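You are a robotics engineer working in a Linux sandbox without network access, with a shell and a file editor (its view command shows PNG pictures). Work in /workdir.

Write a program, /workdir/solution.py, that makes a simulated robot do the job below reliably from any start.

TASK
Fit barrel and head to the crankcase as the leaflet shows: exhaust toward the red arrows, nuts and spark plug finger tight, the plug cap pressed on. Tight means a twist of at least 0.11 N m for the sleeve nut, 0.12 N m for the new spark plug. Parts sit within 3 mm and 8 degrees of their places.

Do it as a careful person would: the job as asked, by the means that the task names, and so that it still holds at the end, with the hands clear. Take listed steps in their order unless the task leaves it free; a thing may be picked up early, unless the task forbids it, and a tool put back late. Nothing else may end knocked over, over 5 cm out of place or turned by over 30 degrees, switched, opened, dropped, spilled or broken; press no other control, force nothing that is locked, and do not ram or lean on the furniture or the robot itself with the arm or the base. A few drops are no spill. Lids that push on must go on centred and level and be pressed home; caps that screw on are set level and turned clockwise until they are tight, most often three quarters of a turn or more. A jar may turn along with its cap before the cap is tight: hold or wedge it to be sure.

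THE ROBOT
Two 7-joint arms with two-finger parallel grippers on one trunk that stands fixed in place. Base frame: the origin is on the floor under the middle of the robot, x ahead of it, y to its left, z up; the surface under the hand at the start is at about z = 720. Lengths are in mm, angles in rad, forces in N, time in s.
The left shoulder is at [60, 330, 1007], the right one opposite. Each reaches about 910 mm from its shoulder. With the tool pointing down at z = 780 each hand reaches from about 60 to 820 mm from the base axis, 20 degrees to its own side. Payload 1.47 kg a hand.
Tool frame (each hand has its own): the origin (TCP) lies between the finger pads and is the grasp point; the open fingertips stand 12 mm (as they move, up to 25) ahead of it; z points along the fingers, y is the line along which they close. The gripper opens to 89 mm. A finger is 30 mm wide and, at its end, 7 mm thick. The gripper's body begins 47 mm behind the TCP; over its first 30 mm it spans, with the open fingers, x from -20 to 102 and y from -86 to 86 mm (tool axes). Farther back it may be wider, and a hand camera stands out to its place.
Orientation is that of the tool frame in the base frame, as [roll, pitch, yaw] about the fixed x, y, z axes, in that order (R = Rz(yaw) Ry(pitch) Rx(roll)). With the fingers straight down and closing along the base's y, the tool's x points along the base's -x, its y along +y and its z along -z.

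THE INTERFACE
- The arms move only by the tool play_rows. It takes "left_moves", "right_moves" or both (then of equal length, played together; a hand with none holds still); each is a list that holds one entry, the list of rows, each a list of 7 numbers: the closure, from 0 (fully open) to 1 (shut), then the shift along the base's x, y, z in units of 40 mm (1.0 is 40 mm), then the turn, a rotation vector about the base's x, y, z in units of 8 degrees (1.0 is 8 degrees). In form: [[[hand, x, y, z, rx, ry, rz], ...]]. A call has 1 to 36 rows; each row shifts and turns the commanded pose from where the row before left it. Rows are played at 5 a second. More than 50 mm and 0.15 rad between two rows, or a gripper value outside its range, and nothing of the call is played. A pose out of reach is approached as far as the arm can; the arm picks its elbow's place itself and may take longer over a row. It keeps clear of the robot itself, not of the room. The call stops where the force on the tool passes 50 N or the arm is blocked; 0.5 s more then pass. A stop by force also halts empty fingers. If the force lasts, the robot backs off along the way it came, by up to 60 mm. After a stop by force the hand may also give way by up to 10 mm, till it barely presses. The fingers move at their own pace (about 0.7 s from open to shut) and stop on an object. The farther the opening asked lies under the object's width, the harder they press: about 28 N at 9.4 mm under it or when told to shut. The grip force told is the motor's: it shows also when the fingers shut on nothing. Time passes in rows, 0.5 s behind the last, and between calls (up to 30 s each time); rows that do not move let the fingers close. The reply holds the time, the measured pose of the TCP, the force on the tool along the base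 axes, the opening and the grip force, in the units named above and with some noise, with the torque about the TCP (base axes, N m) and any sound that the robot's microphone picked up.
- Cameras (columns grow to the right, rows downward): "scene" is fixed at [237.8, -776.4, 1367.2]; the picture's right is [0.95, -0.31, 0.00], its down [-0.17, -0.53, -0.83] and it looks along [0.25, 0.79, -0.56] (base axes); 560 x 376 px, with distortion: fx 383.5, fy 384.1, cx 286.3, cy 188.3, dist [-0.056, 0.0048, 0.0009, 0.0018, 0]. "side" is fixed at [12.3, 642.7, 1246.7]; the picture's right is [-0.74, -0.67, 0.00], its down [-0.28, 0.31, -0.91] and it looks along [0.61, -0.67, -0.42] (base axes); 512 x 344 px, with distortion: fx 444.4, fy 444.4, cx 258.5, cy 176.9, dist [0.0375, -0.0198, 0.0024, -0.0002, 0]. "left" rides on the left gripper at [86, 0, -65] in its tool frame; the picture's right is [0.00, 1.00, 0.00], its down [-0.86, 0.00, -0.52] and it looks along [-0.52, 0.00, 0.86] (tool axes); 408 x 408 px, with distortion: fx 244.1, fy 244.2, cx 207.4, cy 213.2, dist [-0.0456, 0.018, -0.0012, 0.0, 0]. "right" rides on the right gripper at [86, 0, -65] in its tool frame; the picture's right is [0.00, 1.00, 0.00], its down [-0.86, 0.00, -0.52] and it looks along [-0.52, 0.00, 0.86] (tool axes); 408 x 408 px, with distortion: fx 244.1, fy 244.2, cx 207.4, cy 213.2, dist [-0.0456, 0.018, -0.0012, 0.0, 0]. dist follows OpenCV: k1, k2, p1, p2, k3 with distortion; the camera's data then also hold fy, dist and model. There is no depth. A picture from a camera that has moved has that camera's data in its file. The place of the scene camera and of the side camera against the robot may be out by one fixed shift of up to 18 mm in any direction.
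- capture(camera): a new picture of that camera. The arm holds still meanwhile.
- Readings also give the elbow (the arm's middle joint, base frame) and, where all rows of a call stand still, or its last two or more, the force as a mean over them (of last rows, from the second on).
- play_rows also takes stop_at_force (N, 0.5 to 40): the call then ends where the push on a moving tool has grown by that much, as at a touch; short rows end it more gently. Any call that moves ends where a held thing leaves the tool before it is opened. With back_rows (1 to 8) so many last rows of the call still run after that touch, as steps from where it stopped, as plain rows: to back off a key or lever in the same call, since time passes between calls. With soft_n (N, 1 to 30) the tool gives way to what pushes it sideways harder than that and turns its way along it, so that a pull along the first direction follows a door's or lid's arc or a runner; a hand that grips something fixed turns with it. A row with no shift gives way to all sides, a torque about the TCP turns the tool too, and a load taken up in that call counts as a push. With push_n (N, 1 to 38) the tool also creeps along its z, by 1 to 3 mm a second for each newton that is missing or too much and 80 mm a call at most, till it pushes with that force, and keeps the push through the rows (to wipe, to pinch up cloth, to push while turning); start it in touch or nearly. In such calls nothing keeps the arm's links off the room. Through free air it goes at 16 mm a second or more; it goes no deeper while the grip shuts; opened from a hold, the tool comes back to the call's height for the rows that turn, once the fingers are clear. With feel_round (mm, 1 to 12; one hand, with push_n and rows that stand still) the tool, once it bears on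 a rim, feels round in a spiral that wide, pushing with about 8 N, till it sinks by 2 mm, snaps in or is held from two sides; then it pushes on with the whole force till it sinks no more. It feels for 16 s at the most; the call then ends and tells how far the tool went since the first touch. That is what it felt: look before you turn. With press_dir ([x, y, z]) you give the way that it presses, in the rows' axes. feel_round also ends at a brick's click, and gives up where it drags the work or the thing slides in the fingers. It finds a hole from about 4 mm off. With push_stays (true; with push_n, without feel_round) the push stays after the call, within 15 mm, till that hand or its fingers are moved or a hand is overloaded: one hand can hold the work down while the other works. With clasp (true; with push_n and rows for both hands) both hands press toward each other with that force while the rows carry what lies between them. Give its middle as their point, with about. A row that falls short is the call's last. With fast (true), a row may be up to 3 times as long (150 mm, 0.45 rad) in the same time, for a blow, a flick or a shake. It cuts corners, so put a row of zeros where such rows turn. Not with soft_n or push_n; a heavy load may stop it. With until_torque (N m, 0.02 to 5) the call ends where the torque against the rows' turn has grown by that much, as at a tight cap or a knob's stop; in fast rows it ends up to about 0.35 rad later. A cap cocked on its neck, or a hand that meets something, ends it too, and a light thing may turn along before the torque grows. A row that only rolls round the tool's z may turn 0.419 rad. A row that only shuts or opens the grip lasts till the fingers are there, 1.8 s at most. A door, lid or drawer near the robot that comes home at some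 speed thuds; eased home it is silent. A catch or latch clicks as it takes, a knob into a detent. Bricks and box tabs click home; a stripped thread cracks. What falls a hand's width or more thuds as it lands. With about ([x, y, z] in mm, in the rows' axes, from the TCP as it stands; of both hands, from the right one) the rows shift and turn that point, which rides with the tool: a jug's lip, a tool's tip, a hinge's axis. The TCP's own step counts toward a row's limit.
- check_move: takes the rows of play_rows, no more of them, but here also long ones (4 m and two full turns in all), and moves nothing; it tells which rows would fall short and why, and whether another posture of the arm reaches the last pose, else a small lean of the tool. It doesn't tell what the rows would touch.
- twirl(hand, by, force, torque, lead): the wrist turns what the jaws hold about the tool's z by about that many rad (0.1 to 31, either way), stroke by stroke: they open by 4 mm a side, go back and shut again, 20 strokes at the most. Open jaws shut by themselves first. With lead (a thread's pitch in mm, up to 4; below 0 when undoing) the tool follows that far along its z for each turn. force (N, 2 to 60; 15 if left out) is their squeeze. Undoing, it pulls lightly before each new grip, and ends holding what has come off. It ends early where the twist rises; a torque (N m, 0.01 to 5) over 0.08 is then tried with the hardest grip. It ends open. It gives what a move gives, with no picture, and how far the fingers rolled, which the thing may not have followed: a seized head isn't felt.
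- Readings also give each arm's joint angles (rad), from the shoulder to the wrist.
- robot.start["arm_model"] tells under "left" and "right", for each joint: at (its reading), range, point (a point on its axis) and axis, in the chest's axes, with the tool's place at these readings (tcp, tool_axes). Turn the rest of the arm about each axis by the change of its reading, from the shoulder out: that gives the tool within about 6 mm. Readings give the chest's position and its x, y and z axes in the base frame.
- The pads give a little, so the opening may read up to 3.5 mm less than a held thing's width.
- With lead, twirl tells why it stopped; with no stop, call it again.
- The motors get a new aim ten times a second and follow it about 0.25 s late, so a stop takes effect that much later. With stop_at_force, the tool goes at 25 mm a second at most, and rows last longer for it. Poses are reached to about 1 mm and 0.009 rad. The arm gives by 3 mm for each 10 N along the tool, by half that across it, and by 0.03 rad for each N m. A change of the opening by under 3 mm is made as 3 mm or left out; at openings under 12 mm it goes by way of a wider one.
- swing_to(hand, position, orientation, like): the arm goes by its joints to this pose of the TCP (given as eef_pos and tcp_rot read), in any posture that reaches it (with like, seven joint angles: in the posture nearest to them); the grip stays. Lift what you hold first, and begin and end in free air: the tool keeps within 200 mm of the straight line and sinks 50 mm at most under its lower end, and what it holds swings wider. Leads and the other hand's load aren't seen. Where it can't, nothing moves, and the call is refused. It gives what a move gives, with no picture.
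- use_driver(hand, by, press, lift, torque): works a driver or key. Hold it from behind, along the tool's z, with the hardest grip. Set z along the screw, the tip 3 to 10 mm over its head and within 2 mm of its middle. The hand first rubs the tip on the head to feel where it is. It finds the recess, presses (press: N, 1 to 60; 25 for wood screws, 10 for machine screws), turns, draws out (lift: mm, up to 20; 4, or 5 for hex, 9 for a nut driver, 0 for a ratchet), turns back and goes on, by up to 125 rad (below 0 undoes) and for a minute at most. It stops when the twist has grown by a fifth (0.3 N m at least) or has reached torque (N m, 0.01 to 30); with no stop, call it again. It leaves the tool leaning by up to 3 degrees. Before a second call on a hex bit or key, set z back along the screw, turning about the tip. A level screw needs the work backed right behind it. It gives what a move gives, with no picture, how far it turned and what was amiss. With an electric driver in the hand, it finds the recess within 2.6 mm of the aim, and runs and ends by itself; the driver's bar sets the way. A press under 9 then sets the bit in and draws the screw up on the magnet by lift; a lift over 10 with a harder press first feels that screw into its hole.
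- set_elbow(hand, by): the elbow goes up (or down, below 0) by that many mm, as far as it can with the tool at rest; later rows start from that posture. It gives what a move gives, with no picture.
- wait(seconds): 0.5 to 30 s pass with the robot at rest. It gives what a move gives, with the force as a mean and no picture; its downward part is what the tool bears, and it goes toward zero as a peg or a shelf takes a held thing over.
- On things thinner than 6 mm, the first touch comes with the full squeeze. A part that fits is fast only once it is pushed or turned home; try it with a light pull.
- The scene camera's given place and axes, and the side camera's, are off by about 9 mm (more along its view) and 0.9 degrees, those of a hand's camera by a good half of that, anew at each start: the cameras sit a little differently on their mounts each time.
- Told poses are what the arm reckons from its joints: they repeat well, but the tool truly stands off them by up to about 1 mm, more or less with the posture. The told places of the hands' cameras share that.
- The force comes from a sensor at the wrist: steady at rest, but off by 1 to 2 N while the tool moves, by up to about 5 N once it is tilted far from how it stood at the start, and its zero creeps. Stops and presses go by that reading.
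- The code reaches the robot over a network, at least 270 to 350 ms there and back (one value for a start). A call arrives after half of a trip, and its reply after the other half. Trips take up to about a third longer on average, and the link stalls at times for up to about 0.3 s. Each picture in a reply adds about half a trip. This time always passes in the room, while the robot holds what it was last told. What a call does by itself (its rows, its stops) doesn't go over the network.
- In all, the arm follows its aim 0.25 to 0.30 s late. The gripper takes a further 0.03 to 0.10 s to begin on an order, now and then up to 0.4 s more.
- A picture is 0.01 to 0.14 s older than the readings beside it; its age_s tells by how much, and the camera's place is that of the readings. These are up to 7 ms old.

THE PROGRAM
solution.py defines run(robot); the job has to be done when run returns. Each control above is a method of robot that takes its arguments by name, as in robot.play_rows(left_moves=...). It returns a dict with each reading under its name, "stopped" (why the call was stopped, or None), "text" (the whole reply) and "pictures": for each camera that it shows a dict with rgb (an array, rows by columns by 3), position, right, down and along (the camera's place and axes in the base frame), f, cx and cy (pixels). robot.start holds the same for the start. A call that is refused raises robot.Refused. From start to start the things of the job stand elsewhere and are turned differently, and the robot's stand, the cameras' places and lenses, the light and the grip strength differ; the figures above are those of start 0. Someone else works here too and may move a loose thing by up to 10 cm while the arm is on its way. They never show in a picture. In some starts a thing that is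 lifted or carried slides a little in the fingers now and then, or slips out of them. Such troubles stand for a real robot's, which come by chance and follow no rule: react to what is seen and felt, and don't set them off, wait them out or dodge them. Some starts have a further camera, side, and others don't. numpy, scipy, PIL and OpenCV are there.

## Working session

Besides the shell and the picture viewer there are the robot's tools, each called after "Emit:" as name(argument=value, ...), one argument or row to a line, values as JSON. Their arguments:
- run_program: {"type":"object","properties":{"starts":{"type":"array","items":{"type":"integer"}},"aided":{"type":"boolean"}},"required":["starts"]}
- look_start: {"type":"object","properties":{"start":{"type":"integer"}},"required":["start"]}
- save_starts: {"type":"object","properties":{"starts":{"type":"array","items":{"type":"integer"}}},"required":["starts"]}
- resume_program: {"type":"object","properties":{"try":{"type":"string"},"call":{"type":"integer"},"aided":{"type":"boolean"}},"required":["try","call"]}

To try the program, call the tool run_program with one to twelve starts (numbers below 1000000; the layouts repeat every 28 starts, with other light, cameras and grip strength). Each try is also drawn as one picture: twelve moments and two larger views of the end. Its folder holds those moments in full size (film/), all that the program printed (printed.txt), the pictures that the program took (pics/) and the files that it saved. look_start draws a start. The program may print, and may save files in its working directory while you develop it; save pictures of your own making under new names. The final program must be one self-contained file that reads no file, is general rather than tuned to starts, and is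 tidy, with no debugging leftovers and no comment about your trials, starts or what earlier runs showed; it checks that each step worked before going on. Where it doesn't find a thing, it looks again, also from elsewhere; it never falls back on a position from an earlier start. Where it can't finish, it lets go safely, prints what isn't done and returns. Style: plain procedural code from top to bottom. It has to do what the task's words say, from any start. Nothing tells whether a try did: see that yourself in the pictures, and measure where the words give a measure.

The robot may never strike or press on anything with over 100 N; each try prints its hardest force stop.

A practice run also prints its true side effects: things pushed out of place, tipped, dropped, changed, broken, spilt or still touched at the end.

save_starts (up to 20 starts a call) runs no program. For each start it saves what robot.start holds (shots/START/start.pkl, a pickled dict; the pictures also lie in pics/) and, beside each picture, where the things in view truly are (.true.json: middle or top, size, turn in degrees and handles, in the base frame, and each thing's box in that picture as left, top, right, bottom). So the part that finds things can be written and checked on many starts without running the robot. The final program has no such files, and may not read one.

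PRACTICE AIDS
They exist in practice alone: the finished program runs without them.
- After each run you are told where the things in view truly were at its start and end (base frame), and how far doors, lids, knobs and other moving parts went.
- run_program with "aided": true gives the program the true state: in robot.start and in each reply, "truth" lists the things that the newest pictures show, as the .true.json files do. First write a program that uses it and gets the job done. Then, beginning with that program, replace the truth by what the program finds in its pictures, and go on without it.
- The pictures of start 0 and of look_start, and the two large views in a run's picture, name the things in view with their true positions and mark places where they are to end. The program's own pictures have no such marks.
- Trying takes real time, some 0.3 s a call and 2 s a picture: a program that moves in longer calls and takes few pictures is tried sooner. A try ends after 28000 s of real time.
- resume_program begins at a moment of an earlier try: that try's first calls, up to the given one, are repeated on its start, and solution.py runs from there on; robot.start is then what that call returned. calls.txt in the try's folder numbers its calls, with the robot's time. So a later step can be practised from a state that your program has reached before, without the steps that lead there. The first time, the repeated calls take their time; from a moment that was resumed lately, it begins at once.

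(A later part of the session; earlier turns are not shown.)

```bash
cd /workdir && cat src/b_vision.py
```

```text
# ---------------------------------------------------------------- pictures

def as_view(picture, hand=None):
    """A picture with its camera's place and axes; a hand's camera is placed by its measured mount."""
    u, _, v = np.linalg.svd(np.array([picture['right'], picture['down'], picture['along']], float).T)
    view = dict(rgb=picture['rgb'].astype(np.float32), place=np.array(picture['position'], float), axes=u @ v,
                K=np.array([[picture['f'], 0, picture['cx']], [0, picture.get('fy', picture['f']), picture['cy']],
                            [0, 0, 1]]), dist=np.array(picture.get('dist', [0] * 5), float), hand=hand)
    view['hidden'] = np.zeros(view['rgb'].shape[:2], np.uint8)
    if hand:
        view['tool'], view['width'] = pose(hand), opening(hand)
        if hand in W['mount']:
            mount(view, *W['mount'][hand])
        hide_fingers(view)
    return view


def mount(view, place, axes):
    p, R = view['tool']
    view['place'], view['axes'] = p + R @ place, R @ axes


def hide_fingers(view):
    p, R = view['tool']
    half, end = view['width'] / 2, tip(view['width'])
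    view['hidden'][:] = 0
    for side in (1, -1):
        for corners in (((0, 1), (7, 1), (0, 18), (7, 18)), ((0, 15), (12, 15), (0, 50), (12, 50)),
                        ((0, 42), (17, 42), (0, 70), (50, 70))):
            points = np.array([(x, side * (half + y), end - z) for x in (-15.5, 15.5) for y, z in corners])
            hull = cv2.convexHull(np.round(project(view, points @ R.T + p)).astype(np.int32))
            cv2.fillConvexPoly(view['hidden'], hull, 1)
    view['hidden'] = cv2.dilate(view['hidden'], np.ones((5, 5), np.uint8))


def look(camera):
    return as_view(W['robot'].capture(camera=camera)['pictures'][camera], camera if camera in HANDS else None)


def project(view, points):
    local = (points - view['place']) @ view['axes']
    x, y = np.moveaxis(local[..., :2] / np.maximum(local[..., 2:], 5), -1, 0)
    k1, k2, p1, p2, k3 = view['dist']
    r2 = np.minimum(x * x + y * y, 3)
    scale, K = 1 + r2 * (k1 + r2 * (k2 + r2 * k3)), view['K']
    return np.stack([K[0, 0] * (x * scale + 2 * p1 * x * y + p2 * (r2 + 2 * x * x)) + K[0, 2],
                     K[1, 1] * (y * scale + p1 * (r2 + 2 * y * y) + 2 * p2 * x * y) + K[1, 2]], -1)


def on_level(view, pixels, z):
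    """Where the rays through these pixels meet the height z."""
    flat = cv2.undistortPoints(np.reshape(pixels, (-1, 1, 2)).astype(float), view['K'], view['dist'])[:, 0]
    rays = np.c_[flat, np.ones(len(flat))] @ view['axes'].T
    return view['place'] + rays * ((z - view['place'][2]) / np.minimum(rays[:, 2], -1e-3))[:, None]


def in_sight(view, pixels):
    rows, columns = view['hidden'].shape
    u, v = np.moveaxis(np.round(pixels).astype(int), -1, 0)
    return ((u > 2) & (v > 2) & (u < columns - 3) & (v < rows - 3)
            & (view['hidden'][v.clip(0, rows - 1), u.clip(0, columns - 1)] == 0))


def sample(image, pixels):
    return map_coordinates(image, [pixels[..., 1], pixels[..., 0]], order=1, mode='nearest')


def channel(view, kind):
    """An image in which things of one kind are bright; the board's wood, lit or shaded, is about nil."""
    if kind not in view:
        r, g, b = np.moveaxis(view['rgb'] / W['wood'].get(view['hand'], WOOD), 2, 0)
        view[kind] = {'light': lambda: 12 * np.sqrt(view['rgb'].mean(2)), 'dark': lambda: -channel(view, 'light'),
                      'any': lambda: channel(view, 'light'), 'grey': lambda: (r + g + b) / 3, 'white': lambda: 12 * np.sqrt(view['rgb'].min(2)),
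                      'brass': lambda: (r + g) / 2 - b, 'red': lambda: r - g, 'green': lambda: 1.3 * g - r - 0.3 * b,
                      'orange': lambda: r - (g + b) / 2, 'steel': lambda: b - r}[kind]()
    return view[kind]


def seen(view, kind, points):
    return sample(channel(view, kind), project(view, points))


def tint(view, kind, points):
    """A colour channel's share of the brightness at these points."""
    return seen(view, kind, points).mean() / (seen(view, 'grey', points).mean() + 3)


WOOD = np.array([1.22, 1.03, 0.75], np.float32)


# ------------------------------------------------------------------ shapes
# A flat shape is rows of (point, outward direction) along level edges; a solid one is a list of convex pieces.

def line(a, b, out, count):
    share = (np.arange(count)[:, None] + 0.5) / count
    return np.c_[np.array(a) * (1 - share) + np.array(b) * share, np.tile(out, (count, 1))]


def ring(radius, z=0., count=24, middle=(0, 0, 0)):
    """A disc's edge, or with a negative radius a hole's."""
    out = turn(UP, (np.arange(count) + 0.5) * 360 / count)[:, :, 0]
    return np.c_[out * abs(radius) + middle + z * UP, out * np.sign(radius)]


def rectangle(half_x, half_y, corner, z=0., count=10):
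    edges = []
    for k, (a, b) in enumerate([(half_x, half_y), (half_y, half_x)] * 2):
        side = line([a, corner - b + 1, z], [a, b - corner - 1, z], [1, 0, 0], count)
        if corner:
            side = np.vstack([side, ring(corner, z, 12, (a - corner, b - corner, 0))[:3]])
        edges.append((side.reshape(-1, 3) @ turn(UP, 90 * k).T).reshape(-1, 6))
    return np.vstack(edges)


def stud_holes(z=0.):
    return np.vstack([ring(-4.3, z, 12, stud) for stud in STUDS])


def fin(start, end, y, z):
    count = max(2, int((end - start) / 5))
    ends = [[x, y, z, out, 0, 0] for x, out in ((start, -1), (end, 1)) if abs(x) != 22] * 2
    return np.vstack([line([start + 1, y + 1.2 * s, z], [end - 1, y + 1.2 * s, z], [0, s, 0], count)
                      for s in (1, -1)] + [ends])


def prism(profile, sides=20):
    """The convex body with these (radius, height) along its z."""
    out = turn(UP, np.arange(sides) * 360 / sides)[:, :, 0]
    return np.vstack([out * radius + z * UP for radius, z in profile])


def edge_points(view, shape, p, R):
    """Points of a shape's outline in its own frame, and the outward direction of each in the picture."""
    if not isinstance(shape, list):
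        points, out = shape[:, :3] @ R.T + p, shape[:, 3:6] @ R.T
        pixels = project(view, points)
        along = shape[:, 6:] if shape.shape[1] > 6 else np.cross(shape[:, 3:6], UP)
        normal = unit(project(view, points + 0.2 * along @ R.T) - pixels)[:, ::-1] * [1, -1]
        return shape[:, :3], normal * np.sign(((project(view, points + 0.2 * out) - pixels) * normal).sum(1))[:, None]
    corners = [project(view, piece @ R.T + p).astype(np.float32) for piece in shape]
    hulls = [cv2.convexHull(c, returnPoints=False)[:, 0] for c in corners]
    points, normals = [], []
    for k, (piece, pixels, hull) in enumerate(zip(shape, corners, hulls)):
        loop = np.r_[hull, hull[0]]
        sides = np.diff(pixels[loop], axis=0)
        way = np.r_[0, np.cumsum(np.linalg.norm(sides, axis=1))]
        marks = np.arange(0.5, way[-1], max(2., way[-1] / 90))
        side = np.searchsorted(way, marks) - 1
        share = ((marks - way[side]) / (way[side + 1] - way[side]))[:, None]
        spots = pixels[loop[side]] + share * sides[side]
        keep = [all(cv2.pointPolygonTest(corners[j][hulls[j]], tuple(map(float, spot)), True) < -1
                    for j in range(len(shape)) if j != k) for spot in spots]
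        points.append((piece[loop[side]] * (1 - share) + piece[loop[side + 1]] * share)[keep])
        normals.append((unit(sides[side])[:, ::-1] * [1, -1])[keep])
    return np.vstack(points), np.vstack(normals)


def find_edges(view, kind, pixels, normals, span):
    """The steepest fall of a channel (of 'any': fall or rise) along each normal, and its strength."""
    steps = np.arange(-span - 1, span + 1.01, 0.25)
    track = pixels[:, None] + steps[:, None] * normals[:, None]
    across = (normals[:, ::-1] * [1, -1])[:, None]
    values = sum(sample(channel(view, kind), track + k * across) for k in (-0.8, 0, 0.8)) / 3
    fall = (values[:, :-6] - values[:, 6:]) * in_sight(view, track[:, 3:-3])
    fall = np.abs(fall) if kind == 'any' else fall
    best = fall[:, 1:-1].argmax(1) + 1
    strength = fall[np.arange(len(best)), best]
    weight = np.maximum(fall - 0.5 * strength[:, None], 0) * (np.abs(np.arange(fall.shape[1]) - best[:, None]) <= 6)
    found = pixels + normals * ((weight * steps[3:-3]).sum(1) / (weight.sum(1) + 1e-9))[:, None]
    clean = (best > 1) & (best < fall.shape[1] - 2) & in_sight(view, found - normals) & in_sight(view, found + normals)
    return found, strength * clean


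def match(view, shape, kind, p, R, span):
    """Pairs points of the shape with edges in the picture; also tells how many were in sight."""
    points, normals = edge_points(view, shape, p, R)
    pixels = project(view, points @ R.T + p)
    shown = in_sight(view, pixels)
    if shown.sum() < 4:
        return points[:0], normals[:0], pixels[:0], 0
    found, strength = find_edges(view, kind, pixels[shown], normals[shown], span)
    good = strength > max(0.25 * np.percentile(strength, 70), 1.5)
    return points[shown][good], normals[shown][good], found[good], shown.sum()


LEVEL = (20, 20, 0, 0, 0, 20)
FREE = (20, 20, 20, 20, 20, 20)


def fit(views, shape, kind, p, R, doubt=LEVEL, spans=(8, 5, 3, 2), basis=np.eye(3)):
    """Fits a shape's pose to pictures. doubt: how far (mm, degrees, in the basis) the guess may be out.

    Returns the place, the axes and the share of the outline in sight that lies on edges."""
    free = np.flatnonzero(doubt)
    doubt, x = np.array(doubt, float)[free], np.zeros(len(free))

    def moved(x):
        full = np.zeros(6)
        full[free] = x
        return p + basis @ full[:3], Rotation.from_rotvec(basis @ np.radians(full[3:])).as_matrix() @ R

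    def misses(x):
        place, axes = moved(x)
        return np.concatenate([((project(view, points @ axes.T + place) - found) * normals).sum(1)
                               for view, (points, normals, found, _) in zip(views, pairs)])

    for span in spans:
        pairs = [match(view, shape, kind, *moved(x), span) for view in views]
        if sum(len(pair[0]) for pair in pairs) < 8:
            return (*moved(x), 0.)
        for _ in range(4):
            miss = misses(x)
            J = np.array([misses(x + 0.02 * step) - miss for step in np.eye(len(x))]).T / 0.02
            weight = 1 / (1 + (miss / max(span / 5, 0.4)) ** 2)
            x = x - np.linalg.solve(J.T * weight @ J + np.diag(1 / doubt ** 2), J.T * weight @ miss + x / doubt ** 2)
    return (*moved(x), (np.abs(misses(x)) < 0.7).sum() / max(sum(pair[3] for pair in pairs), 12))


PLATE_EDGE = rectangle(75, 90, 0, count=25)
PLATE_BODY = [np.array([(x, y, z) for x in (-75., 75.) for y in (-90, 90) for z in (-8, 0)])]
BARREL = np.vstack([rectangle(44.9, 44.9, 16), ring(-23.4, count=40), stud_holes()])
BOSS = np.vstack([ring(13.7, 37.2, 40), ring(-7.15, 37.2, 30)])
HEAD = np.vstack([BOSS] + [fin(*sorted((s * 22, s * 43.7)), y, 27.6) for s in (1, -1) for y in (0, 7.96, -7.96)]
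                 + [fin(a, b, s * y, z) for s in (1, -1) for a, b, y, z in (
                     (-19.8, 19.8, 15.9, 27.6), (34, 43.7, 15.9, 27.6), (-43.7, -34, 15.9, 27.6),
                     (-14.2, 14.2, 23.8, 27.6), (-15.2, 15.2, 32.8, 24.4), (-38, 38, 40.85, 24.4))])
WASHER = np.vstack([ring(8.4), ring(-4.4, count=16)])
NUT = [prism([(8.05, -17), (8.05, 17)], 6)]
PLUG = [prism([(5.2, -33.5), (5.3, -21.8)]), prism([(9.2, -21.8), (9.2, -14.8)]),
        prism([(12.1, -14.8), (12.1, -4.8)], 6), prism([(5.7, -4.8), (5.4, 24), (3.5, 26.3)]),
        prism([(2.4, 26), (2.4, 33.5)])]
CAP = [prism([(10, -26), (10, 17), (6.5, 21)])]
INSULATOR = np.vstack([line([a, s * radius, 0], [b, s * radius, 0], [0, s, 0], count) for s in (1, -1)
                       for a, b, radius, count in ((-3, 24, 5.6, 12), (-14, -6, 11, 3))]
                      + [line([26, -4, 0], [26, 4, 0], [1, 0, 0], 3)])
LEAFLET_EDGE = line([0, -110, 0], [0, 110, 0], [-1, 0, 0], 60)


def gasket(half, corner, bore):
    return np.vstack([rectangle(half, half, corner), ring(-bore, count=40), stud_holes()])


def rod(radius, half):
    return (-radius, -radius, -half), (radius, radius, half)


# Each kind of part: its outline, the channel that shows it, its box, its width in the fingers and by how much less they
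# are asked to open. The height of its origin when it rests on a top (rest), first meets what it slides onto (entry), is
# let go there (low) and is home. The force (N) that shows a miss at the entry, and the step and force to slide it down.
KINDS = {
    'base gasket': dict(shape=gasket(40, 12, 27.3), colour='green', box=((-40, -40, -1.5), (40, 40, 0)), width=80,
                        squeeze=6, rest=1.5, entry=939.5, low=897, home=829.1, touch=2, step=10, push=3),
    'barrel': dict(shape=BARREL, colour='light', box=((-70, -45, -83), (45, 45, 0)), width=27,
                   squeeze=27, rest=83, entry=1010, low=BARREL_TOP, home=BARREL_TOP, touch=4, step=8, push=8),
    'head gasket': dict(shape=gasket(38, 11, 23.8), colour='orange', box=((-38, -38, -1.5), (38, 38, 0)), width=76,
                        squeeze=6, rest=1.5, entry=939.5, low=913.5, home=HEAD_FOOT, touch=2, step=10, push=3),
    'head': dict(shape=HEAD, colour='light', box=((-45, -45, 0), (45, 45, 37.2)), width=85,
                 squeeze=15, rest=0, entry=STUD_TOP, low=HEAD_FOOT, home=HEAD_FOOT, touch=3.5, step=8, push=7),
    'washer': dict(shape=WASHER, colour='steel', box=((-8.4, -8.4, -1.6), (8.4, 8.4, 0)), width=16.8,
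                   squeeze=4.8, rest=1.6, entry=939.6, low=935.5, home=918.1, touch=2, step=1, push=2),
    'nut': dict(shape=NUT, colour='brass', box=rod(8, 17), width=16, radius=8, hold=10,
                squeeze=14, rest=7, entry=955, low=947.5, home=935.4, touch=2.5, step=1.5, push=3),
    'plug': dict(shape=PLUG, colour='steel', box=rod(12, 33.5), width=11.2, radius=12, hold=17,
                 squeeze=11.2, rest=10.5, entry=973.5, low=966, home=961.8, touch=2.5, step=1, push=3),
    'cap': dict(shape=CAP, colour='red', box=rod(10, 26), width=20, radius=10, hold=8,
                squeeze=12, rest=10, entry=1021.3, low=986, home=986, touch=2.5, step=1.5, push=36)}


def finger_edges(width):
    """The straight edges that the two fingers show to the hand's camera, in the tool frame."""
    half, end, edges = width / 2, tip(width), []
    for side in ([1, 1, 1], [1, -1, 1]):
        for a, b, out, count in (((10, 0.11, -2.14), (-8, 0.11, -2.14), (0, -1, 0), 12),
                                 ((-14.93, 0.13, -8), (-14.93, 0.13, -27), (0, -1, 0), 12),
                                 ((15.61, 6.8, -7), (15.61, 6.8, -16), (0, 1, 0), 10),
                                 ((14.76, 3, -2.44), (14.76, 6, -2.44), (0, 0, 1), 8),
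                                 ((7.62, 13.75, -20), (7.62, 13.75, -35), (0, 1, 0), 10)):
            a, b = (np.add(point, [0, half, end]) * side for point in (a, b))
            edges.append(np.c_[line(a, b, np.multiply(out, side), count), np.tile(unit(b - a), (count, 1))])
    return np.vstack(edges)


def mount_from_fingers(view):
    """The camera's place and axes in the tool frame, from where it sees the fingers, and how well they fit."""
    p, R = view['tool']
    own = dict(view, place=R.T @ (view['place'] - p), axes=R.T @ view['axes'], hidden=0 * view['hidden'])
    shape, ray = finger_edges(view['width']), unit(15 * UP - own['place'])
    guesses = [fit([own], shape, 'dark', far * ray + high * np.cross(ray, [0, 1, 0]) + [0, side, 0], np.eye(3),
                   (8, 8, 8, 0, 0, 0), (9, 6, 3)) for far in (-14, -5, 5, 14) for high in (-5, 0, 5) for side in (-4, 4)]
    best = max(guesses, key=lambda guess: guess[2])[0]
    shifted, turned, score = fit([own], shape, 'dark', best, np.eye(3), (8, 8, 8, 1.5, 1.5, 1.5), (4, 2, 2))
    return turned.T @ (own['place'] - shifted), turned.T @ own['axes'], score
```

```bash
cd /workdir && cat src/c_plan.py
```

```text
# ---------------------------------------------------------------- planning

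RISE = 24.
SIGHT = [(-0.35, 0, 0.94), (-0.1, 0, 1), (-0.62, 0, 0.78), (-0.3, 0.35, 0.9), (-0.3, -0.35, 0.9)]


def options(p, R, cost, balls, lifts, without=None, least=0.5, hands=HANDS, near=False):
    """Of these tool poses, those that a hand reaches with room to spare at each lift: (cost, hand, index, posture).

    The posture is that at the last lift. After a trouble the order is shuffled a little, to try something else."""
    blocks, found = obstacles(without), []
    gap, clear = np.full((len(p), len(balls)), 40.), np.arange(len(p))
    for lift in lifts:
        places = p[clear, None] + lift * UP + balls[:, :3] @ R[clear].transpose(0, 2, 1)
        gap[clear] = np.minimum(gap[clear], gaps(places, balls[:, 3], blocks))
        clear = np.flatnonzero(gap.min(1) >= least)
        if not len(clear):
            return []
    cost = cost + (np.maximum(10 - gap[:, balls[:, 3] > 0], 0) / 6).max(1) ** 2 + np.maximum(3 - gap.min(1), 0) / 4
    for hand in hands:
        some = clear[np.linalg.norm(p[clear] - 270 * R[clear, :, 2] - shoulder(hand), axis=1) < 740]
        some = some[np.argsort(cost[some])[:260]]
        if not len(some):
            continue
        around = np.vstack([blocks, other_arm(hand, W['home'][other(hand)])])
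        first, short = inverse(hand, p[some] + lifts[-1] * UP, R[some])
        last, shorter = inverse(hand, p[some] + lifts[0] * UP, R[some], first)
        good = (short < 0.5) & (shorter < 0.5) & (hand_gap(p[some] + lifts[-1] * UP, R[some], balls, around) > least)
        total = cost[some] + W['dice'].uniform(0, 0.01 + W['shuffle'], len(some)) + 0.5 * (hand != W['busy'])
        total += near * np.abs(first - joints(hand)).max(1) / 3
        for q in (first, last):
            good &= usable(hand, q) & (arm_gap(hand, q, around) > 5)
            total += strain(hand, q)[0] / 2 + 4 * np.maximum(1 - q[:, 3], 0) + 2 * np.maximum(0.15 - q[:, 5], 0)
        found += [(total[k], hand, some[k], first[k]) for k in np.flatnonzero(good)]
    return sorted(found, key=lambda option: option[0])


def go(hand, q, p, R, width=None):
    """Parks the other arm and brings this one to a planned pose, with the jaws at this width."""
    park(other(hand))
    W['busy'] = hand
    if width is not None and width < opening(hand) - 2:
        jaws(hand, width)
    travel(hand, q, p, R)
    if width is not None and width > opening(hand) + 2:
        jaws(hand, width)


def in_clear_view(places, target, blocks, skip=22.):
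    """Whether the lines from these places to the target pass all blocks."""
    reach = np.linalg.norm(places - target, axis=1)[:, None]
    steps = skip + (reach - skip) * np.linspace(0, 1, 40) ** 1.3
    return gaps(target + steps[..., None] * unit(places - target)[:, None], np.zeros(40), blocks).min(1) > 3


def look_at(target, towards, distance, without=None, hands=HANDS, rays=SIGHT):
    """Takes a picture of the target from about this direction and distance, along one of these rays (tool frame)."""
    R = np.array([tool(yaw, tilt) for yaw in range(0, 360, 15) for tilt in (0, 14, 28, 42, 56)])
    way = np.concatenate([R @ ray for ray in unit(np.array(rays))])
    cost = (np.degrees(np.arccos(np.clip(-way @ unit(np.array(towards)), -1, 1))) / 9) ** 2
    cost += np.repeat(np.arange(len(rays)) / 4, len(R))
    R, places = np.tile(R, (len(rays), 1, 1)), target - distance * way
    keep = in_clear_view(places, target, obstacles(without, False)) & (cost < 40)
    p, R = (places - R @ CAMERA)[keep], R[keep]
    found = options(p, R, cost[keep], hand_balls(OPEN), [0], least=14, hands=hands, near=True) if keep.any() else []
    for _, hand, k, q in found[:13:4]:
        try:
            go(hand, q, p[k], R[k], OPEN)
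            return look(hand)
        except Trouble as trouble:
            print(trouble)
    raise Trouble('no pose from which to look at %s' % np.round(target))


def pinch(spot, yaw, tilt, depth, width):
    """The tool pose whose fingers reach that deep below a spot, with the spot midway across the pads."""
    R, slope, side = tool(yaw, tilt), np.tan(np.radians(np.abs(tilt))) + 1e-9, np.where(np.less(tilt, 0), -1., 1.)
    middle = (np.minimum(depth / slope, 30 * np.hypot(1, slope) - depth * slope) - depth * slope) / 2
    corner = tip(width) * R[..., 2] - 15 * side[..., None] * R[..., 0]
    return spot - np.multiply.outer(depth, UP) - (side * middle)[..., None] * turn(UP, yaw)[..., 0] - corner, R


def wall_grip(top, yaw, tilt, side):
    """The tool pose with one finger in the barrel's bore and one on the fins at that side."""
    t, depth = np.radians(tilt), 24 - 0.6 * tilt
    back = -15 * np.cos(t) - (depth + 15 * np.sin(t)) * np.tan(t)
    front = min(15 * np.cos(t), depth / np.tan(t + 1e-6))
    inside = np.sqrt(23.4 ** 2 - ((front - back) / 2) ** 2)
    R = tool(yaw, tilt)
    return top + turn(UP, yaw) @ [-(back + front) / 2, side * (inside + 45) / 2, -depth] - R @ [0, 0, tip(45 - inside)], R


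def grips(part):
    """Groups of ways to take a part so that it can be fitted at once: (width, opening, [(p, R, cost)])."""
    p, R, name, kind = part['p'], part['R'], part['kind'], KINDS[part['kind']]
    width, yaw, ways = kind['width'], heading(R[:, 0]), []
    raised = p[2] - kind['rest'] > ground(p) + 6
    if name.endswith('gasket'):
        for quarter in range(4):
            for tilt in (0, 8, 15, 22):
                Rt = tool(yaw + 90 * quarter, tilt)
                ways.append((p - Rt @ [0, 0, tip(width) - 6], Rt, abs(tilt - 8) / 10) if raised
                            else (*pinch(p, yaw + 90 * quarter, tilt, 1, width), tilt))
        return [(width, OPEN, ways)]
    if name == 'barrel':
        return [(width, 42, [(*wall_grip(p, yaw + 90 * quarter, tilt, side), tilt / 4 + quarter % 2)
                             for quarter in range(4) for side in (1, -1) for tilt in (0, 6, 10, 14, 18)])]
    if name == 'head':
        return [(width, OPEN, [(*pinch(p + 24.4 * UP, yaw + half, tilt, 9.4, width), tilt / 6)
                               for half in (0, 180) for tilt in (0, 6, 10, 14, 18)])]
    if name == 'washer':
        for yaw in range(0, 360, 15):
            for tilt in (0, 6, 10, 14, 18, 23):
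                Rt = tool(yaw, tilt)
                ways.append((p - Rt @ [-min(tilt, 10), 0, tip(width) - 3], Rt, tilt / 8) if raised
                            else (*pinch(p, yaw, tilt, 1, width), tilt))
        return [(width, 28, ways)]
    axis = R[:, 2]
    for yaw in range(0, 360, 15) if abs(axis[2]) > 0.95 else (heading(axis), heading(-axis)):
        for tilt in range(0, 61, 5):
            lean = np.degrees(np.arccos(np.clip(-tool(yaw, tilt)[:, 2] @ axis, -1, 1)))
            for less in (0, 1.2, 2.4) if lean < 58 else ():
                ways.append((*pinch(p + kind['hold'] * axis, yaw, tilt, kind['rest'] - 0.7 - less, width),
                             less + (max(lean - 42, 0) / 10) ** 2 + (max(tilt - 45, 0) / 10) ** 2))
    return [(width, width + spare, [(a, b, c + (14 - spare) / 3) for a, b, c in ways]) for spare in (14, 7) if ways]


def rough_grips(part):
    """Groups of ways to take a nut, the plug or the cap so as to lay it down better; bred to fit into tight places."""
    p, axis, kind, dice = part['p'], part['R'][:, 2], KINDS[part['kind']], W['dice']
    half, thick, blocks, groups = kind['box'][1][2], 2 * kind['radius'], obstacles(part), []
    length, deepest = 2 * half * np.hypot(*axis[:2]), min(kind['rest'], 9) - 0.8
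    for skew in range(-180, 180, 15):
        along, across = abs(np.sin(np.radians(skew))), abs(np.cos(np.radians(skew)))
        width = length * along + thick * max(across, abs(axis[2]))
        awkward = (1 - abs(axis[2])) * (5 * along * across + 2 * along) * length / 34
        balls = np.vstack([hand_balls(min(width + 9, OPEN)), hand_balls(width)[:35]])
        far = 0.7 * half * (along < 0.3)
        low, high = np.array([[-7, -20, -28, 2, -10, -5, -far * (part['kind'] != 'plug')], [7, 65, 28, deepest, 10, 5, far]])
        genes = np.vstack([dice.uniform(low, high, (60, 7)), [[0, tilt, 0, deepest, 0, 0, 0] for tilt in (0, 15, 30, 45)]])
        for spread in (0.15, 0.1, 0.07, 0.05, 0.03, 0):
            wide, tilt, lean, depth, aside, over, slide = genes.T
            yaw = heading(axis) + skew + wide
            forth, left = np.moveaxis(turn(UP, yaw), 2, 0)[:2]
            spot = p + np.outer(slide - 9.8 * (part['kind'] == 'plug' and along < 0.3), axis)
            aside = aside * np.clip(1 - np.abs(tilt) / 25, 0, 1)
            place, R = pinch(spot + aside[:, None] * forth + over[:, None] * left, yaw, tilt, depth, width)
            roll = Rotation.from_rotvec(forth * np.radians(lean)[:, None]).as_matrix()
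            place, R = spot + np.einsum('nij,nj->ni', roll, place - spot), roll @ R
            cost = awkward + (np.abs([wide / 7, (tilt - 15) / 25, lean / 9, aside / 6, over / 2.5, slide / 7]).sum(0)
                              + (deepest - depth) / 1.5)
            gap = np.minimum(hand_gap(place, R, balls, blocks), hand_gap(place + RISE * UP, R, balls, blocks))
            wrist = np.min([np.linalg.norm(place - 270 * R[..., 2] - shoulder(hand), axis=1) for hand in HANDS], 0)
            best = np.argsort(cost + 3 * np.maximum(0.6 - gap, 0) + np.maximum(wrist - 690, 0) / 5)[:10]
            if gap[best].max() < -160 * spread:
                break
            genes = np.vstack([genes[best], np.clip(np.repeat(genes[best], 5, 0)
                                                    + dice.normal(0, spread, (50, 7)) * (high - low), low, high)])
        groups.append((width, min(width + 9, OPEN), list(zip(place[best], R[best], cost[best]))))
    return groups


def ground(p):
    """The height of the board, or beside it of the bench."""
    x, y, _ = (p - at(-30, 0, 0)) @ W['engine'][1]
    return BOARD if abs(x) < 165 and abs(y) < 390 else BENCH


def grip_options(part, groups, room):
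    """The grips that can be made, best first."""
    found = []
    for width, wide, ways in groups:
        p, R, cost = map(np.array, zip(*ways))
        rise = {'barrel': 36, 'head': 30}.get(part['kind'], RISE)
        balls = np.vstack([hand_balls(wide), hand_balls(width)])
        found += [dict(cost=total, hand=hand, p=p[k], R=R[k], q=q, width=width, opening=wide, rise=rise)
                  for total, hand, k, q in options(p, R, cost, balls, [0, 8, rise], part, room)]
    return sorted(found, key=lambda grip: grip['cost'])


def in_tool(p, R, part):
    """A part's pose in the frame of the tool at p, R."""
    return dict(kind=part['kind'], p=R.T @ (part['p'] - p), R=R.T @ part['R'])


def seat_options(hand, held, place, had):
    """Tool poses that bring a held part to where it is let go on the engine; had: the part's axes before."""
    name, kind = held['kind'], KINDS[held['kind']]
    yaws = np.arange(0., 360, 360 / {'barrel': 1, 'head': 2, 'base gasket': 4, 'head gasket': 4}.get(name, 24))
    R = W['exhaust'] @ turn(UP, yaws) @ held['R'].T
    cost = np.zeros(len(R))
    if name.endswith('gasket'):
        cost = 4. * (np.einsum('nij,ij->n', R @ held['R'], had) < 2)
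    p = [place[0], place[1], kind['low']] - R @ held['p']
    rise = kind['entry'] - kind['low'] + 14
    balls = hand_balls(min(kind['width'] + 8, OPEN))
    return [dict(cost=total, p=p[k] + rise * UP, R=R[k], q=q)
            for total, _, k, q in options(p, R, cost, balls, np.linspace(0, rise, 5), None, 0.3, [hand])]


def best_grip(part, groups, room, onward):
    """The grip that is best together with the poses that onward(hand, held) offers for the held part, or None."""
    best, least, tried = None, np.inf, set()
    for grip in grip_options(part, groups, room):
        held = in_tool(grip['p'], grip['R'], part)
        axes = held['R'] if part['kind'] == 'barrel' else held['R'][:, 2]
        key = (grip['hand'], *np.round(axes.ravel() * 20))
        if grip['cost'] > least - 0.5 or len(tried) > (8 if best else 80):
            break
        if key not in tried:
            tried.add(key)
            for option in onward(grip['hand'], held)[:1]:
                if grip['cost'] + option['cost'] < least:
                    best, least = grip, grip['cost'] + option['cost']
    return best


def plan_fitting(part, place):
    """The best grip with which a hand can take the part straight to its place, if there is one."""
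    return best_grip(part, grips(part), 0.3, lambda hand, held: seat_options(hand, held, place, part['R']))


def laying_options(hand, held, place, width):
    """Tool poses that lay a held part on a free spot of the board from which it is easy to take to its place."""
    kind, ways = KINDS[held['kind']], []
    fitter = shoulder(min(HANDS, key=lambda side: abs(np.linalg.norm((place - shoulder(side))[:2]) - 480)))
    spots = np.array([at(x, y, BOARD) for x in (-150, -115, -70, -20, 25) for y in range(-345, 346, 46)])
    blocks = obstacles()
    room = gaps(spots[:, None], np.zeros(1), blocks[blocks[:, 8] > BOARD + 1] * [1, 1, 1, 1, 1, 1, 1, 0, 1], 150)[:, 0]
    spare = room - np.linalg.norm(np.abs(kind['box']).max(0)[:2] if 'radius' not in kind else kind['box'][1][2])
    turns = [tool(yaw, tilt) for yaw in range(0, 360, 20) for tilt in (0, 15, 30, 45)]
    if 'radius' not in kind:
        turns = turn(UP, np.arange(0., 360, 30)) @ held['R'].T
    for spot, free in zip(spots[spare > 5], spare[spare > 5]):
        outward = (spot - fitter) * [1, 1, 0]
        for R in turns:
            axis = R @ held['R'][:, 2]
            cost = abs(np.linalg.norm(outward) - 560) / 120 + max(60 - free, 0) / 15
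            height = kind['rest']
            if 'radius' in kind:
                off = np.degrees(np.arccos(np.clip(-unit(axis * [1, 1, 0]) @ unit(outward), -1, 1)))
                cost += (off / 40) ** 2 + 4 * abs(axis[2]) + 50 * (abs(axis[2]) > 0.8)
                height = kind['box'][1][2] * abs(axis[2]) + kind['rest'] * np.hypot(*axis[:2])
            ways.append((spot + (height + 3) * UP - R @ held['p'], R, cost))
    if not ways:
        return []
    p, R, cost = map(np.array, zip(*sorted(ways, key=lambda way: way[2])[:1500]))
    return [dict(cost=total, p=p[k] + 25 * UP, R=R[k], q=q)
            for total, _, k, q in options(p, R, cost, hand_balls(min(width + 12, OPEN)), [0, 25], None, 0, [hand])]


def plan_shifting(part, place):
    """The best grip with which a hand can lay a part that lies awkwardly somewhere better."""
    kind = KINDS[part['kind']]
    for least in (0.3, 0.3, -1, -2.5):
        grip = best_grip(part, rough_grips(part) if 'radius' in kind else grips(part), least,
                         lambda hand, held: laying_options(hand, held, place, kind['width']))
        if grip:
            return grip
    raise Trouble('no way to take the %s' % part['kind'])


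def plan_strokes(spot, width, depth):
    """How to turn an upright hexagon whose top is at spot when it is home: hand, tilt, first yaw, sweep, posture."""
    balls = hand_balls(1.155 * width + 7)
    for tilt, sweep in ((0, 240), (0, 120), (10, 120), (18, 120), (26, 120), (16, 60), (24, 60), (32, 60)):
        yaws = np.arange(-240, 241, 20)
        p, R = map(np.array, zip(*[pinch(spot, yaw, tilt, depth, width) for yaw in yaws]))
        found, plans = options(p, R, 0. * yaws, balls, [0, 8, 30]), []
        for hand in HANDS:
            reached = {k: (cost, q) for cost, side, k, q in found if side == hand}
            for first in reached:
                arc = [reached.get(first - k) for k in range(sweep // 20 + 2)]
                if all(arc) and np.abs(np.diff([q for _, q in arc], axis=0)).max() < 1:
                    plans.append((np.mean([cost for cost, _ in arc]), hand, tilt, yaws[first], sweep, arc[0][1]))
        if plans:
            return min(plans, key=lambda plan: plan[0])[1:]
    raise Trouble('no hand reaches the place to turn it')
```

```bash
cd /workdir && cat src/d_find.py
```

```text
# ----------------------------------------------------------- finding things

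def grid(middle, half_x, half_y, cell):
    """Points of a level plane; rows run along y."""
    x, y = np.meshgrid(np.arange(-half_x, half_x + cell / 2, cell), np.arange(-half_y, half_y + cell / 2, cell))
    return middle + np.stack([x, y, 0 * x], -1)


def plan_view(view, kind, points):
    """A channel of a picture, laid out on a grid of points, and which of them are in sight."""
    pixels = project(view, points).astype(np.float32)
    return cv2.remap(channel(view, kind), pixels, None, cv2.INTER_LINEAR), in_sight(view, pixels)


def search(views, shape, kind, points, yaws, count=3, blur=0.8):
    """The poses on a grid in which a flat shape lies best on the pictures' edges: (score, p, R), best first."""
    cell, slopes, cover = points[0, 1, 0] - points[0, 0, 0], 0, 0
    for view in views:
        image, shown = plan_view(view, kind, points)
        slope = np.array(np.gradient(cv2.GaussianBlur(image, None, blur))[::-1])
        slopes, cover = slopes - shown * slope / (np.hypot(*slope) + 5 / (1 + blur)), cover + shown
    slopes, reach = np.float32(slopes / np.maximum(cover, 1) ** 0.8), int(np.hypot(*shape[:, :2].T).max() / cell) + 1
    scores = []
    for R in turn(UP, np.array(yaws, float)):
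        column, row = np.round(shape[:, :3] @ R.T / cell).astype(int).T[:2] + reach
        stamps = np.zeros((2, 2 * reach + 1, 2 * reach + 1), np.float32)
        np.add.at(stamps, (slice(None), row, column), (shape[:, 3:6] @ R.T).T[:2] / len(shape))
        scores.append(sum(cv2.filter2D(slope, -1, stamp, borderType=cv2.BORDER_CONSTANT)
                          for slope, stamp in zip(slopes, stamps)))
    best, found = np.max(scores, 0), []
    for _ in range(count):
        row, column = np.unravel_index(best.argmax(), best.shape)
        found.append((best[row, column], points[row, column], turn(UP, yaws[np.argmax([s[row, column] for s in scores])])))
        cv2.circle(best, (int(column), int(row)), max(reach // 2, 2), -1, -1)
    return found


def place_engine(p, R):
    W['engine'] = (np.array([p[0], p[1], 0.]), R)
    W['fixtures'] = fixtures()
    W['built'].update({'stud %d' % k: block(at(*stud), 4, 4, STUD_TOP, DECK, 4) for k, stud in enumerate(STUDS)},
                      piston=block(at(0, 0, 0), 23, 23, 873.5, corner=23))


def spot_engine():
    """Finds the crankcase's green plate roughly; while the pictures leave a doubt, takes more from high up."""
    views = [as_view(picture, name if name in HANDS else None) for name, picture in W['now']['pictures'].items()]
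    room, votes = grid(np.array([550., 50., PLATE]), 400, 600, 4), []
    for hand, x, y in ((None, 0, 0), ('left', 400, 100), ('right', 400, -100), ('left', 330, 300), ('right', 330, 0)):
        if hand:
            p, R = np.array([x, y, 1060.]), tool(180 - y / 8)
            go(hand, inverse(hand, p[None], R[None])[0][0], p, R)
            views = [look(hand)]
        votes += [(max(score - 0.3, 1e-3) * (2 if view['hand'] else 1), p)
                  for view in views for score, p, _ in search([view], PLATE_EDGE, 'green', room, [-5, 0, 5], 2, 2.5)]
        weights, places = map(np.array, zip(*votes))
        agree = np.linalg.norm(places[:, None] - places, axis=2) < 55
        support = agree @ weights
        best = agree[support.argmax()]
        if support.max() > 0.4 + 1.5 * support[~best].max(initial=0):
            return np.average(places[best], 0, weights[best]), np.eye(3)
    raise Trouble('the crankcase was not found')


def calibrate(hand):
    """Measures how the hand's camera sits, by the fingers against the board, and the board's colour in its pictures."""
    side, found = np.sign(shoulder(hand)[1]), []
    spots = [at(-30, y, BOARD) for y in (-270, -200, -130, 130 * side, 250 * side, -300)]
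    for spot in sorted(spots, key=lambda spot: np.linalg.norm(spot - shoulder(hand)) > 780):
        try:
            view = look_at(spot, UP, 235, hands=[hand], rays=[(-0.75, 0, 0.66)])
        except Trouble:
            continue
        pixels = project(view, grid(at(-30, 0, BOARD), 140, 360, 8))
        colours = np.array([sample(view['rgb'][..., k], pixels[in_sight(view, pixels)]) for k in range(3)]).T
        W['wood'][hand] = np.float32(np.median(colours / colours.mean(1, keepdims=True).clip(1), 0))
        found.append(mount_from_fingers(view))
        if sum(max(score - 0.75, 0) for _, _, score in found) > 0.25:
            break
    if not found or max(score for _, _, score in found) < 0.6:
        raise Trouble('the %s camera could not be measured' % hand)
    places, axes, scores = map(np.array, zip(*found))
    W['mount'][hand] = (np.average(places, 0, scores ** 20), Rotation.from_matrix(axes).mean(scores ** 20).as_matrix())


def find_engine():
    """Finds the crankcase, and the side of it that the red arrows mark; returns the pictures taken of it."""
    place_engine(*spot_engine())
    W['unseen'] = [block(at(-30, 0, 0), 190, 420, 825), block(at(0, 0, 0), 60, 60, 950)]
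    for hand in HANDS:
        calibrate(hand)
    views = []
    for towards in ((-0.4, 0, 1), (0, 0.5, 1), (0, -0.5, 1), (0.3, 0, 1)):
        views.append(look_at(at(0, 0, STUD_TOP + 5), towards, 160))
        _, p, R = search(views, PLATE_EDGE, 'green', grid(at(0, 0, PLATE), 150, 160, 2), range(-12, 13, 3), 1)[0]
        p, R, score = fit(views, PLATE_BODY, 'green', p, R)
        sides = [min(np.percentile([plan_view(view, 'red', p + grid([-62, y, 0], 12, 16, 1.5) @ side.T)[0]
                                    for view in views], 97) for y in (-50, 50))
                 for side in R @ turn(UP, [0, 90, 180, 270])]
        if score > 0.55 and max(sides) > 15 + 2 * np.median(sides).clip(0):
            place_engine(p, R)
            W['unseen'] = [block(at(-30, 240, 0), 190, 180, 825)]
            W['exhaust'] = R @ turn(UP, 90 * np.argmax(sides))
            return views
    raise Trouble('the plate with the red arrows was not found')


def lying(yaw, slope=0.):
    """The axes of a nut, the plug or the cap whose top end points that way."""
    return turn(UP, yaw) @ turn([0, 1, 0], 90 - slope) @ turn(UP, 30)


def resting(name, p):
    """Where a part at about this place has its origin: on its holder, if that is there, else on the ground."""
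    heights = [z for x, y, z in HOLDERS.get(name, ()) if np.linalg.norm((at(x, y, z) - p)[:2]) < KINDS[name]['width'] / 3]
    return np.array([p[0], p[1], heights[0] if heights else ground(p) + KINDS[name]['rest']])


def patches(view, name, points):
    """Brass patches of about a nut's size, or red ones of the cap's, on a grid: (score, p, R)."""
    (red, shown), (brass, _), (grey, _) = (plan_view(view, kind, points) for kind in ('red', 'brass', 'grey'))
    mask = shown & ((brass > 12 + 0.2 * grey) & (red < 0.55 * brass) if name == 'nut' else red > 15 + 0.55 * grey)
    count, labels = cv2.connectedComponents(cv2.morphologyEx(np.uint8(mask), cv2.MORPH_OPEN, np.ones((3, 3))))
    cell, found = points[0, 1, 0] - points[0, 0, 0], []
    for label in range(1, count):
        patch = points[labels == label]
        share = len(patch) * cell ** 2 / (560 if name == 'nut' else 900)
        if 0.25 < share < 3.5:
            spread, axes = np.linalg.eigh(np.cov(patch.T))
            if 2.2 ** 2 < spread[1] < 13 ** 2:
                steep = unit(view['place'] - patch.mean(0))[2]
                found.append((min(share, 1) * steep, patch.mean(0), lying(heading(axes[:, 2]))))
    return found


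def plug_likeness(view, p, R):
    """How much a place looks like the plug: a white insulator, a grey hexagon and a dark thread in a row."""
    pieces = [p + np.outer(np.linspace(a, b, 9), R[:, 2]) for a, b in ((0, 22), (-19, -7), (-31, -24))]
    white, _, dark = (np.median(seen(view, 'grey', piece)) + 1 for piece in pieces)
    neutral = min(tint(view, 'steel', piece) for piece in pieces)
    return np.prod(np.clip([2.2 * (white - dark) / (white + dark), neutral / 0.22, white / 150], 0, 1))


# For each kind of part: the height at which it is looked for, the turns that are tried, and the least score.
SOUGHT = {'base gasket': (745.5, range(0, 90, 10), 0.45), 'barrel': (815, range(0, 90, 6), 0.5),
          'head gasket': (745.5, range(0, 90, 10), 0.38), 'head': (760, range(0, 180, 6), 0.29),
          'washer': (743.6, [0], 0.68), 'nut': (740, None, 0.2), 'plug': (742, range(0, 360, 15), 0.5),
          'cap': (742, None, 0.2)}


def spot(view, name, middle, half_x, half_y):
    """What may be loose parts of one kind, in a stretch of the bench round that middle: (score, p, R)."""
    (height, yaws, least), kind = SOUGHT[name], KINDS[name]
    points = grid(middle * [1, 1, 0] + height * UP, half_x, half_y, 1.5)
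    if name == 'plug':
        found = [(score, p, lying(heading(R[:, 0]))) for score, p, R in search([view], INSULATOR, 'white', points, yaws, 12)]
        found = [(score * plug_likeness(view, p, R), p, R) for score, p, R in found]
    elif yaws is None:
        found = patches(view, name, points)
    else:
        found = search([view], kind['shape'], kind['colour'], points, yaws, 5 if name == 'washer' else 1)
    engine = np.array([W['fixtures']['case'], W['fixtures']['shaft'], *W['built'].values()])
    return [(score, p, R) for score, p, R in found if score > least and in_clear_view(view['place'][None], p, engine, 0)[0]]


def loose(name):
    return [part for part in W['loose'] if part['kind'] == name]


def survey():
    """Looks over the board, and on from elsewhere while some are missing, and lists the parts still to be fitted."""
    views, found = [], {name: [] for name in W['wanted']}
    for k, (x, y, z) in enumerate([(-30, 270, 830), (125, 70, 745), (125, -70, 745), (-30, -270, 745), (-120, -30, 745),
                                   (-120, 300, 830), (-130, 110, 830), (90, -340, 745), (-130, -340, 745),
                                   (70, 320, 830), (0, -130, 745), (0, 130, 830)]):
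        try:
            views.append(look_at(at(x, y, z) + W['shuffle'] * W['dice'].uniform(-5, 5, 3), UP, 1060 - z))
        except Trouble as trouble:
            print(trouble)
            continue
        parts = []
        for name in found:
            found[name] += [(*each, views[-1]) for each in spot(views[-1], name, at(-5, 0, 0), 200, 460)]
            apart = 24 if name in ('nut', 'washer') else np.inf
            for _, p, R, view in sorted(found[name], key=lambda each: -each[0]):
                if all(np.linalg.norm(p - part['p']) > apart for part in parts if part['kind'] == name):
                    parts.append(dict(kind=name, p=p, R=R, view=view))
        if k >= 4 and all(sum(part['kind'] == name for part in parts) >= W['wanted'].count(name) for name in found):
            break
    if not views:
        raise Trouble('the board could not be looked at')
    for part in parts:
        kind, view = KINDS[part['kind']], part.pop('view')
        if 'radius' not in kind:
            part['p'], part['R'], _ = fit([view], kind['shape'], kind['colour'], resting(part['kind'], part['p']), part['R'])
        if part['kind'] == 'barrel':
            W['unseen'] = [block(part['p'], 71, 71, 795, corner=71)]
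    W['loose'] = parts
    if not W['leaflet']:
        above = [view for view in views if (view['place'] - at(70, 0, 0)) @ W['engine'][1][:, 0] > 0]
        yaws = heading(W['engine'][1][:, 0]) + np.arange(-3, 3.1, 0.5)
        for score, p, R in search(above, LEAFLET_EDGE, 'light', grid(at(173, 110, 850), 20, 110, 1), yaws, 1, 2) if above else ():
            if score > 0.7:
                W['leaflet'] = (p * [1, 1, 0], R)
                W['fixtures'] = fixtures()


def exhaust_seen(view, p, R):
    """Whether the brown stub shows on the barrel's side at -x; None if the picture does not show that side."""
    points = p + (grid(np.zeros(3), 7, 7, 2)[..., ::-1] + [-46, 0, -43]).reshape(-1, 3) @ R.T
    if unit(view['place'] - points.mean(0)) @ -R[:, 0] > 0.33 and in_sight(view, project(view, points)).all():
        return tint(view, 'red', points) > 0.04


def examine_barrel(part):
    """Finds out on which side the barrel's exhaust is, by looking at its corners in turn."""
    sides, known = part['R'] @ turn(UP, [0, 90, 180, 270]), {}
    corners = sorted(-sides[:, :, 0] - sides[:, :, 1], key=lambda corner: corner[0])
    for corner in corners[:1] + corners[:0:-1]:
        try:
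            view = look_at(part['p'] - 30 * UP, corner + 1.5 * UP, 230, part)
        except Trouble as trouble:
            print(trouble)
            continue
        p, R, score = fit([view], BARREL, 'light', part['p'], part['R'], (3, 3, 0, 0, 0, 3))
        if score < 0.4 or np.linalg.norm(p - part['p']) > 6:
            raise Trouble('the barrel is not where it was')
        for k, side in enumerate(sides):
            known[k] = known.get(k) if exhaust_seen(view, p, side) is None else exhaust_seen(view, p, side)
        likely = [k for k in known if known[k]] or [k for k in known if known[k] is None]
        if len(likely) == 1:
            part['R'], W['unseen'] = sides[likely[0]], []
            return True
    raise Trouble("the barrel's exhaust was not found")


def outline(part):
    """The shape and channel by which a loose part is fitted; off the board, only the plug's insulator stands out."""
    ends = part['p'] + np.outer([-30, 30], part['R'][:, 2])
    if part['kind'] == 'plug' and min(map(ground, ends)) < BOARD:
        return PLUG[3:4], 'white'
    return KINDS[part['kind']]['shape'], KINDS[part['kind']]['colour']


def fit_rod(part, views, spots):
    """Fits a nut, the plug or the cap, seen at these spots in the views, as lying, leaning or standing."""
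    kind, (shape, colour), fits = KINDS[part['kind']], outline(part), []
    flat = ground(part['p']) + kind['rest']
    for height, slope, bonus in ((flat, 0, 0.1), (BOARD + 4, 25, 0), (BOARD + 4, -25, 0),
                                 (ground(part['p']) + kind['box'][1][2], 90, 0)):
        p = np.mean([on_level(view, project(view, place), height)[0] for view, place in zip(views, spots)], 0)
        p, R, score = fit(views, shape, colour, p, lying(heading(part['R'][:, 2]), slope), (9, 9, 2, 12, 12, 12),
                          (12, 8, 5, 3, 2))
        fits.append((score + bonus, p, R))
    score, p, R = max(fits, key=lambda each: each[0])
    if abs(R[2, 2]) < 0.12 and abs(p[2] - flat) < 3:
        p, R, _ = fit(views, shape, colour, resting(part['kind'], p), lying(heading(R[:, 2])), spans=(4, 3, 2))
    part.update(p=p, R=R)
    return score


def bore_seen(view, p, R):
    """How much of a bore shows in a nut's end at -z; None if the picture does not show that end well."""
    face = p - 17 * R[:, 2]
    inner, outer = (face + np.vstack([ring(r)[:, :3] for r in radii]) @ R.T for radii in ((1.8, 2.6, 3.3), (5.2, 6)))
    if unit(view['place'] - face) @ -R[:, 2] > 0.34 and in_sight(view, project(view, outer)).all():
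        return 1 - np.percentile(seen(view, 'grey', inner), 20) / (np.median(seen(view, 'grey', outer)) + 1e-6)


def examine_rod(part):
    """Measures how a nut, the plug or the cap lies; returns whether it also showed which way round it is."""
    name, views, spots, axis = part['kind'], [], [], unit(part['R'][:, 2] * [1, 1, 0])
    across = np.cross(UP, axis)
    for aside in [1.1 * axis, -1.1 * axis] * (name == 'nut') + [0.4 * across, -0.4 * across, 0.4 * axis, -0.4 * axis]:
        try:
            view = look_at(part['p'], UP + aside, 150 if name == 'nut' else 180, part)
        except Trouble as trouble:
            print(trouble)
            continue
        near = [each for each in spot(view, name, part['p'], 75, 75) if np.linalg.norm((each[1] - part['p'])[:2]) < 28]
        if near:
            _, p, R = min(near, key=lambda each: np.linalg.norm(each[1] - part['p']) - 20 * each[0])
            views, spots = views + [view], spots + [p]
            if len(views) == 1:
                part['R'] = R
        elif not views:
            break
        if len(views) > 1 and np.linalg.norm(views[-1]['place'] - views[0]['place']) > 45:
            break
    if not views or fit_rod(part, views, spots) < 0.35:
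        raise Trouble('the %s is not where it was' % name)
    p, ways = part['p'], [part['R'], part['R'] @ turn([1, 0, 0], 180)]
    if name == 'cap':
        nubs = [sum(seen(view, 'grey', p + np.outer([22, 23, 24, 25], R[:, 2])).mean() for view in views) for R in ways]
        part['R'] = ways[np.argmin(nubs)]
    if name == 'nut':
        bores = [[bore_seen(view, p, R) for view in views] for R in ways]
        first, second = (max([each for each in end if each is not None], default=0.22) for end in bores)
        part['R'] = ways[int(second > first)]
        return abs(first - second) > 0.09
    return True


def examine(part):
    """Looks closely at a loose part, where the survey does not tell enough; returns whether its pose is now known."""
    if part['kind'] == 'barrel':
        return examine_barrel(part)
    return 'radius' not in KINDS[part['kind']] or examine_rod(part)
```

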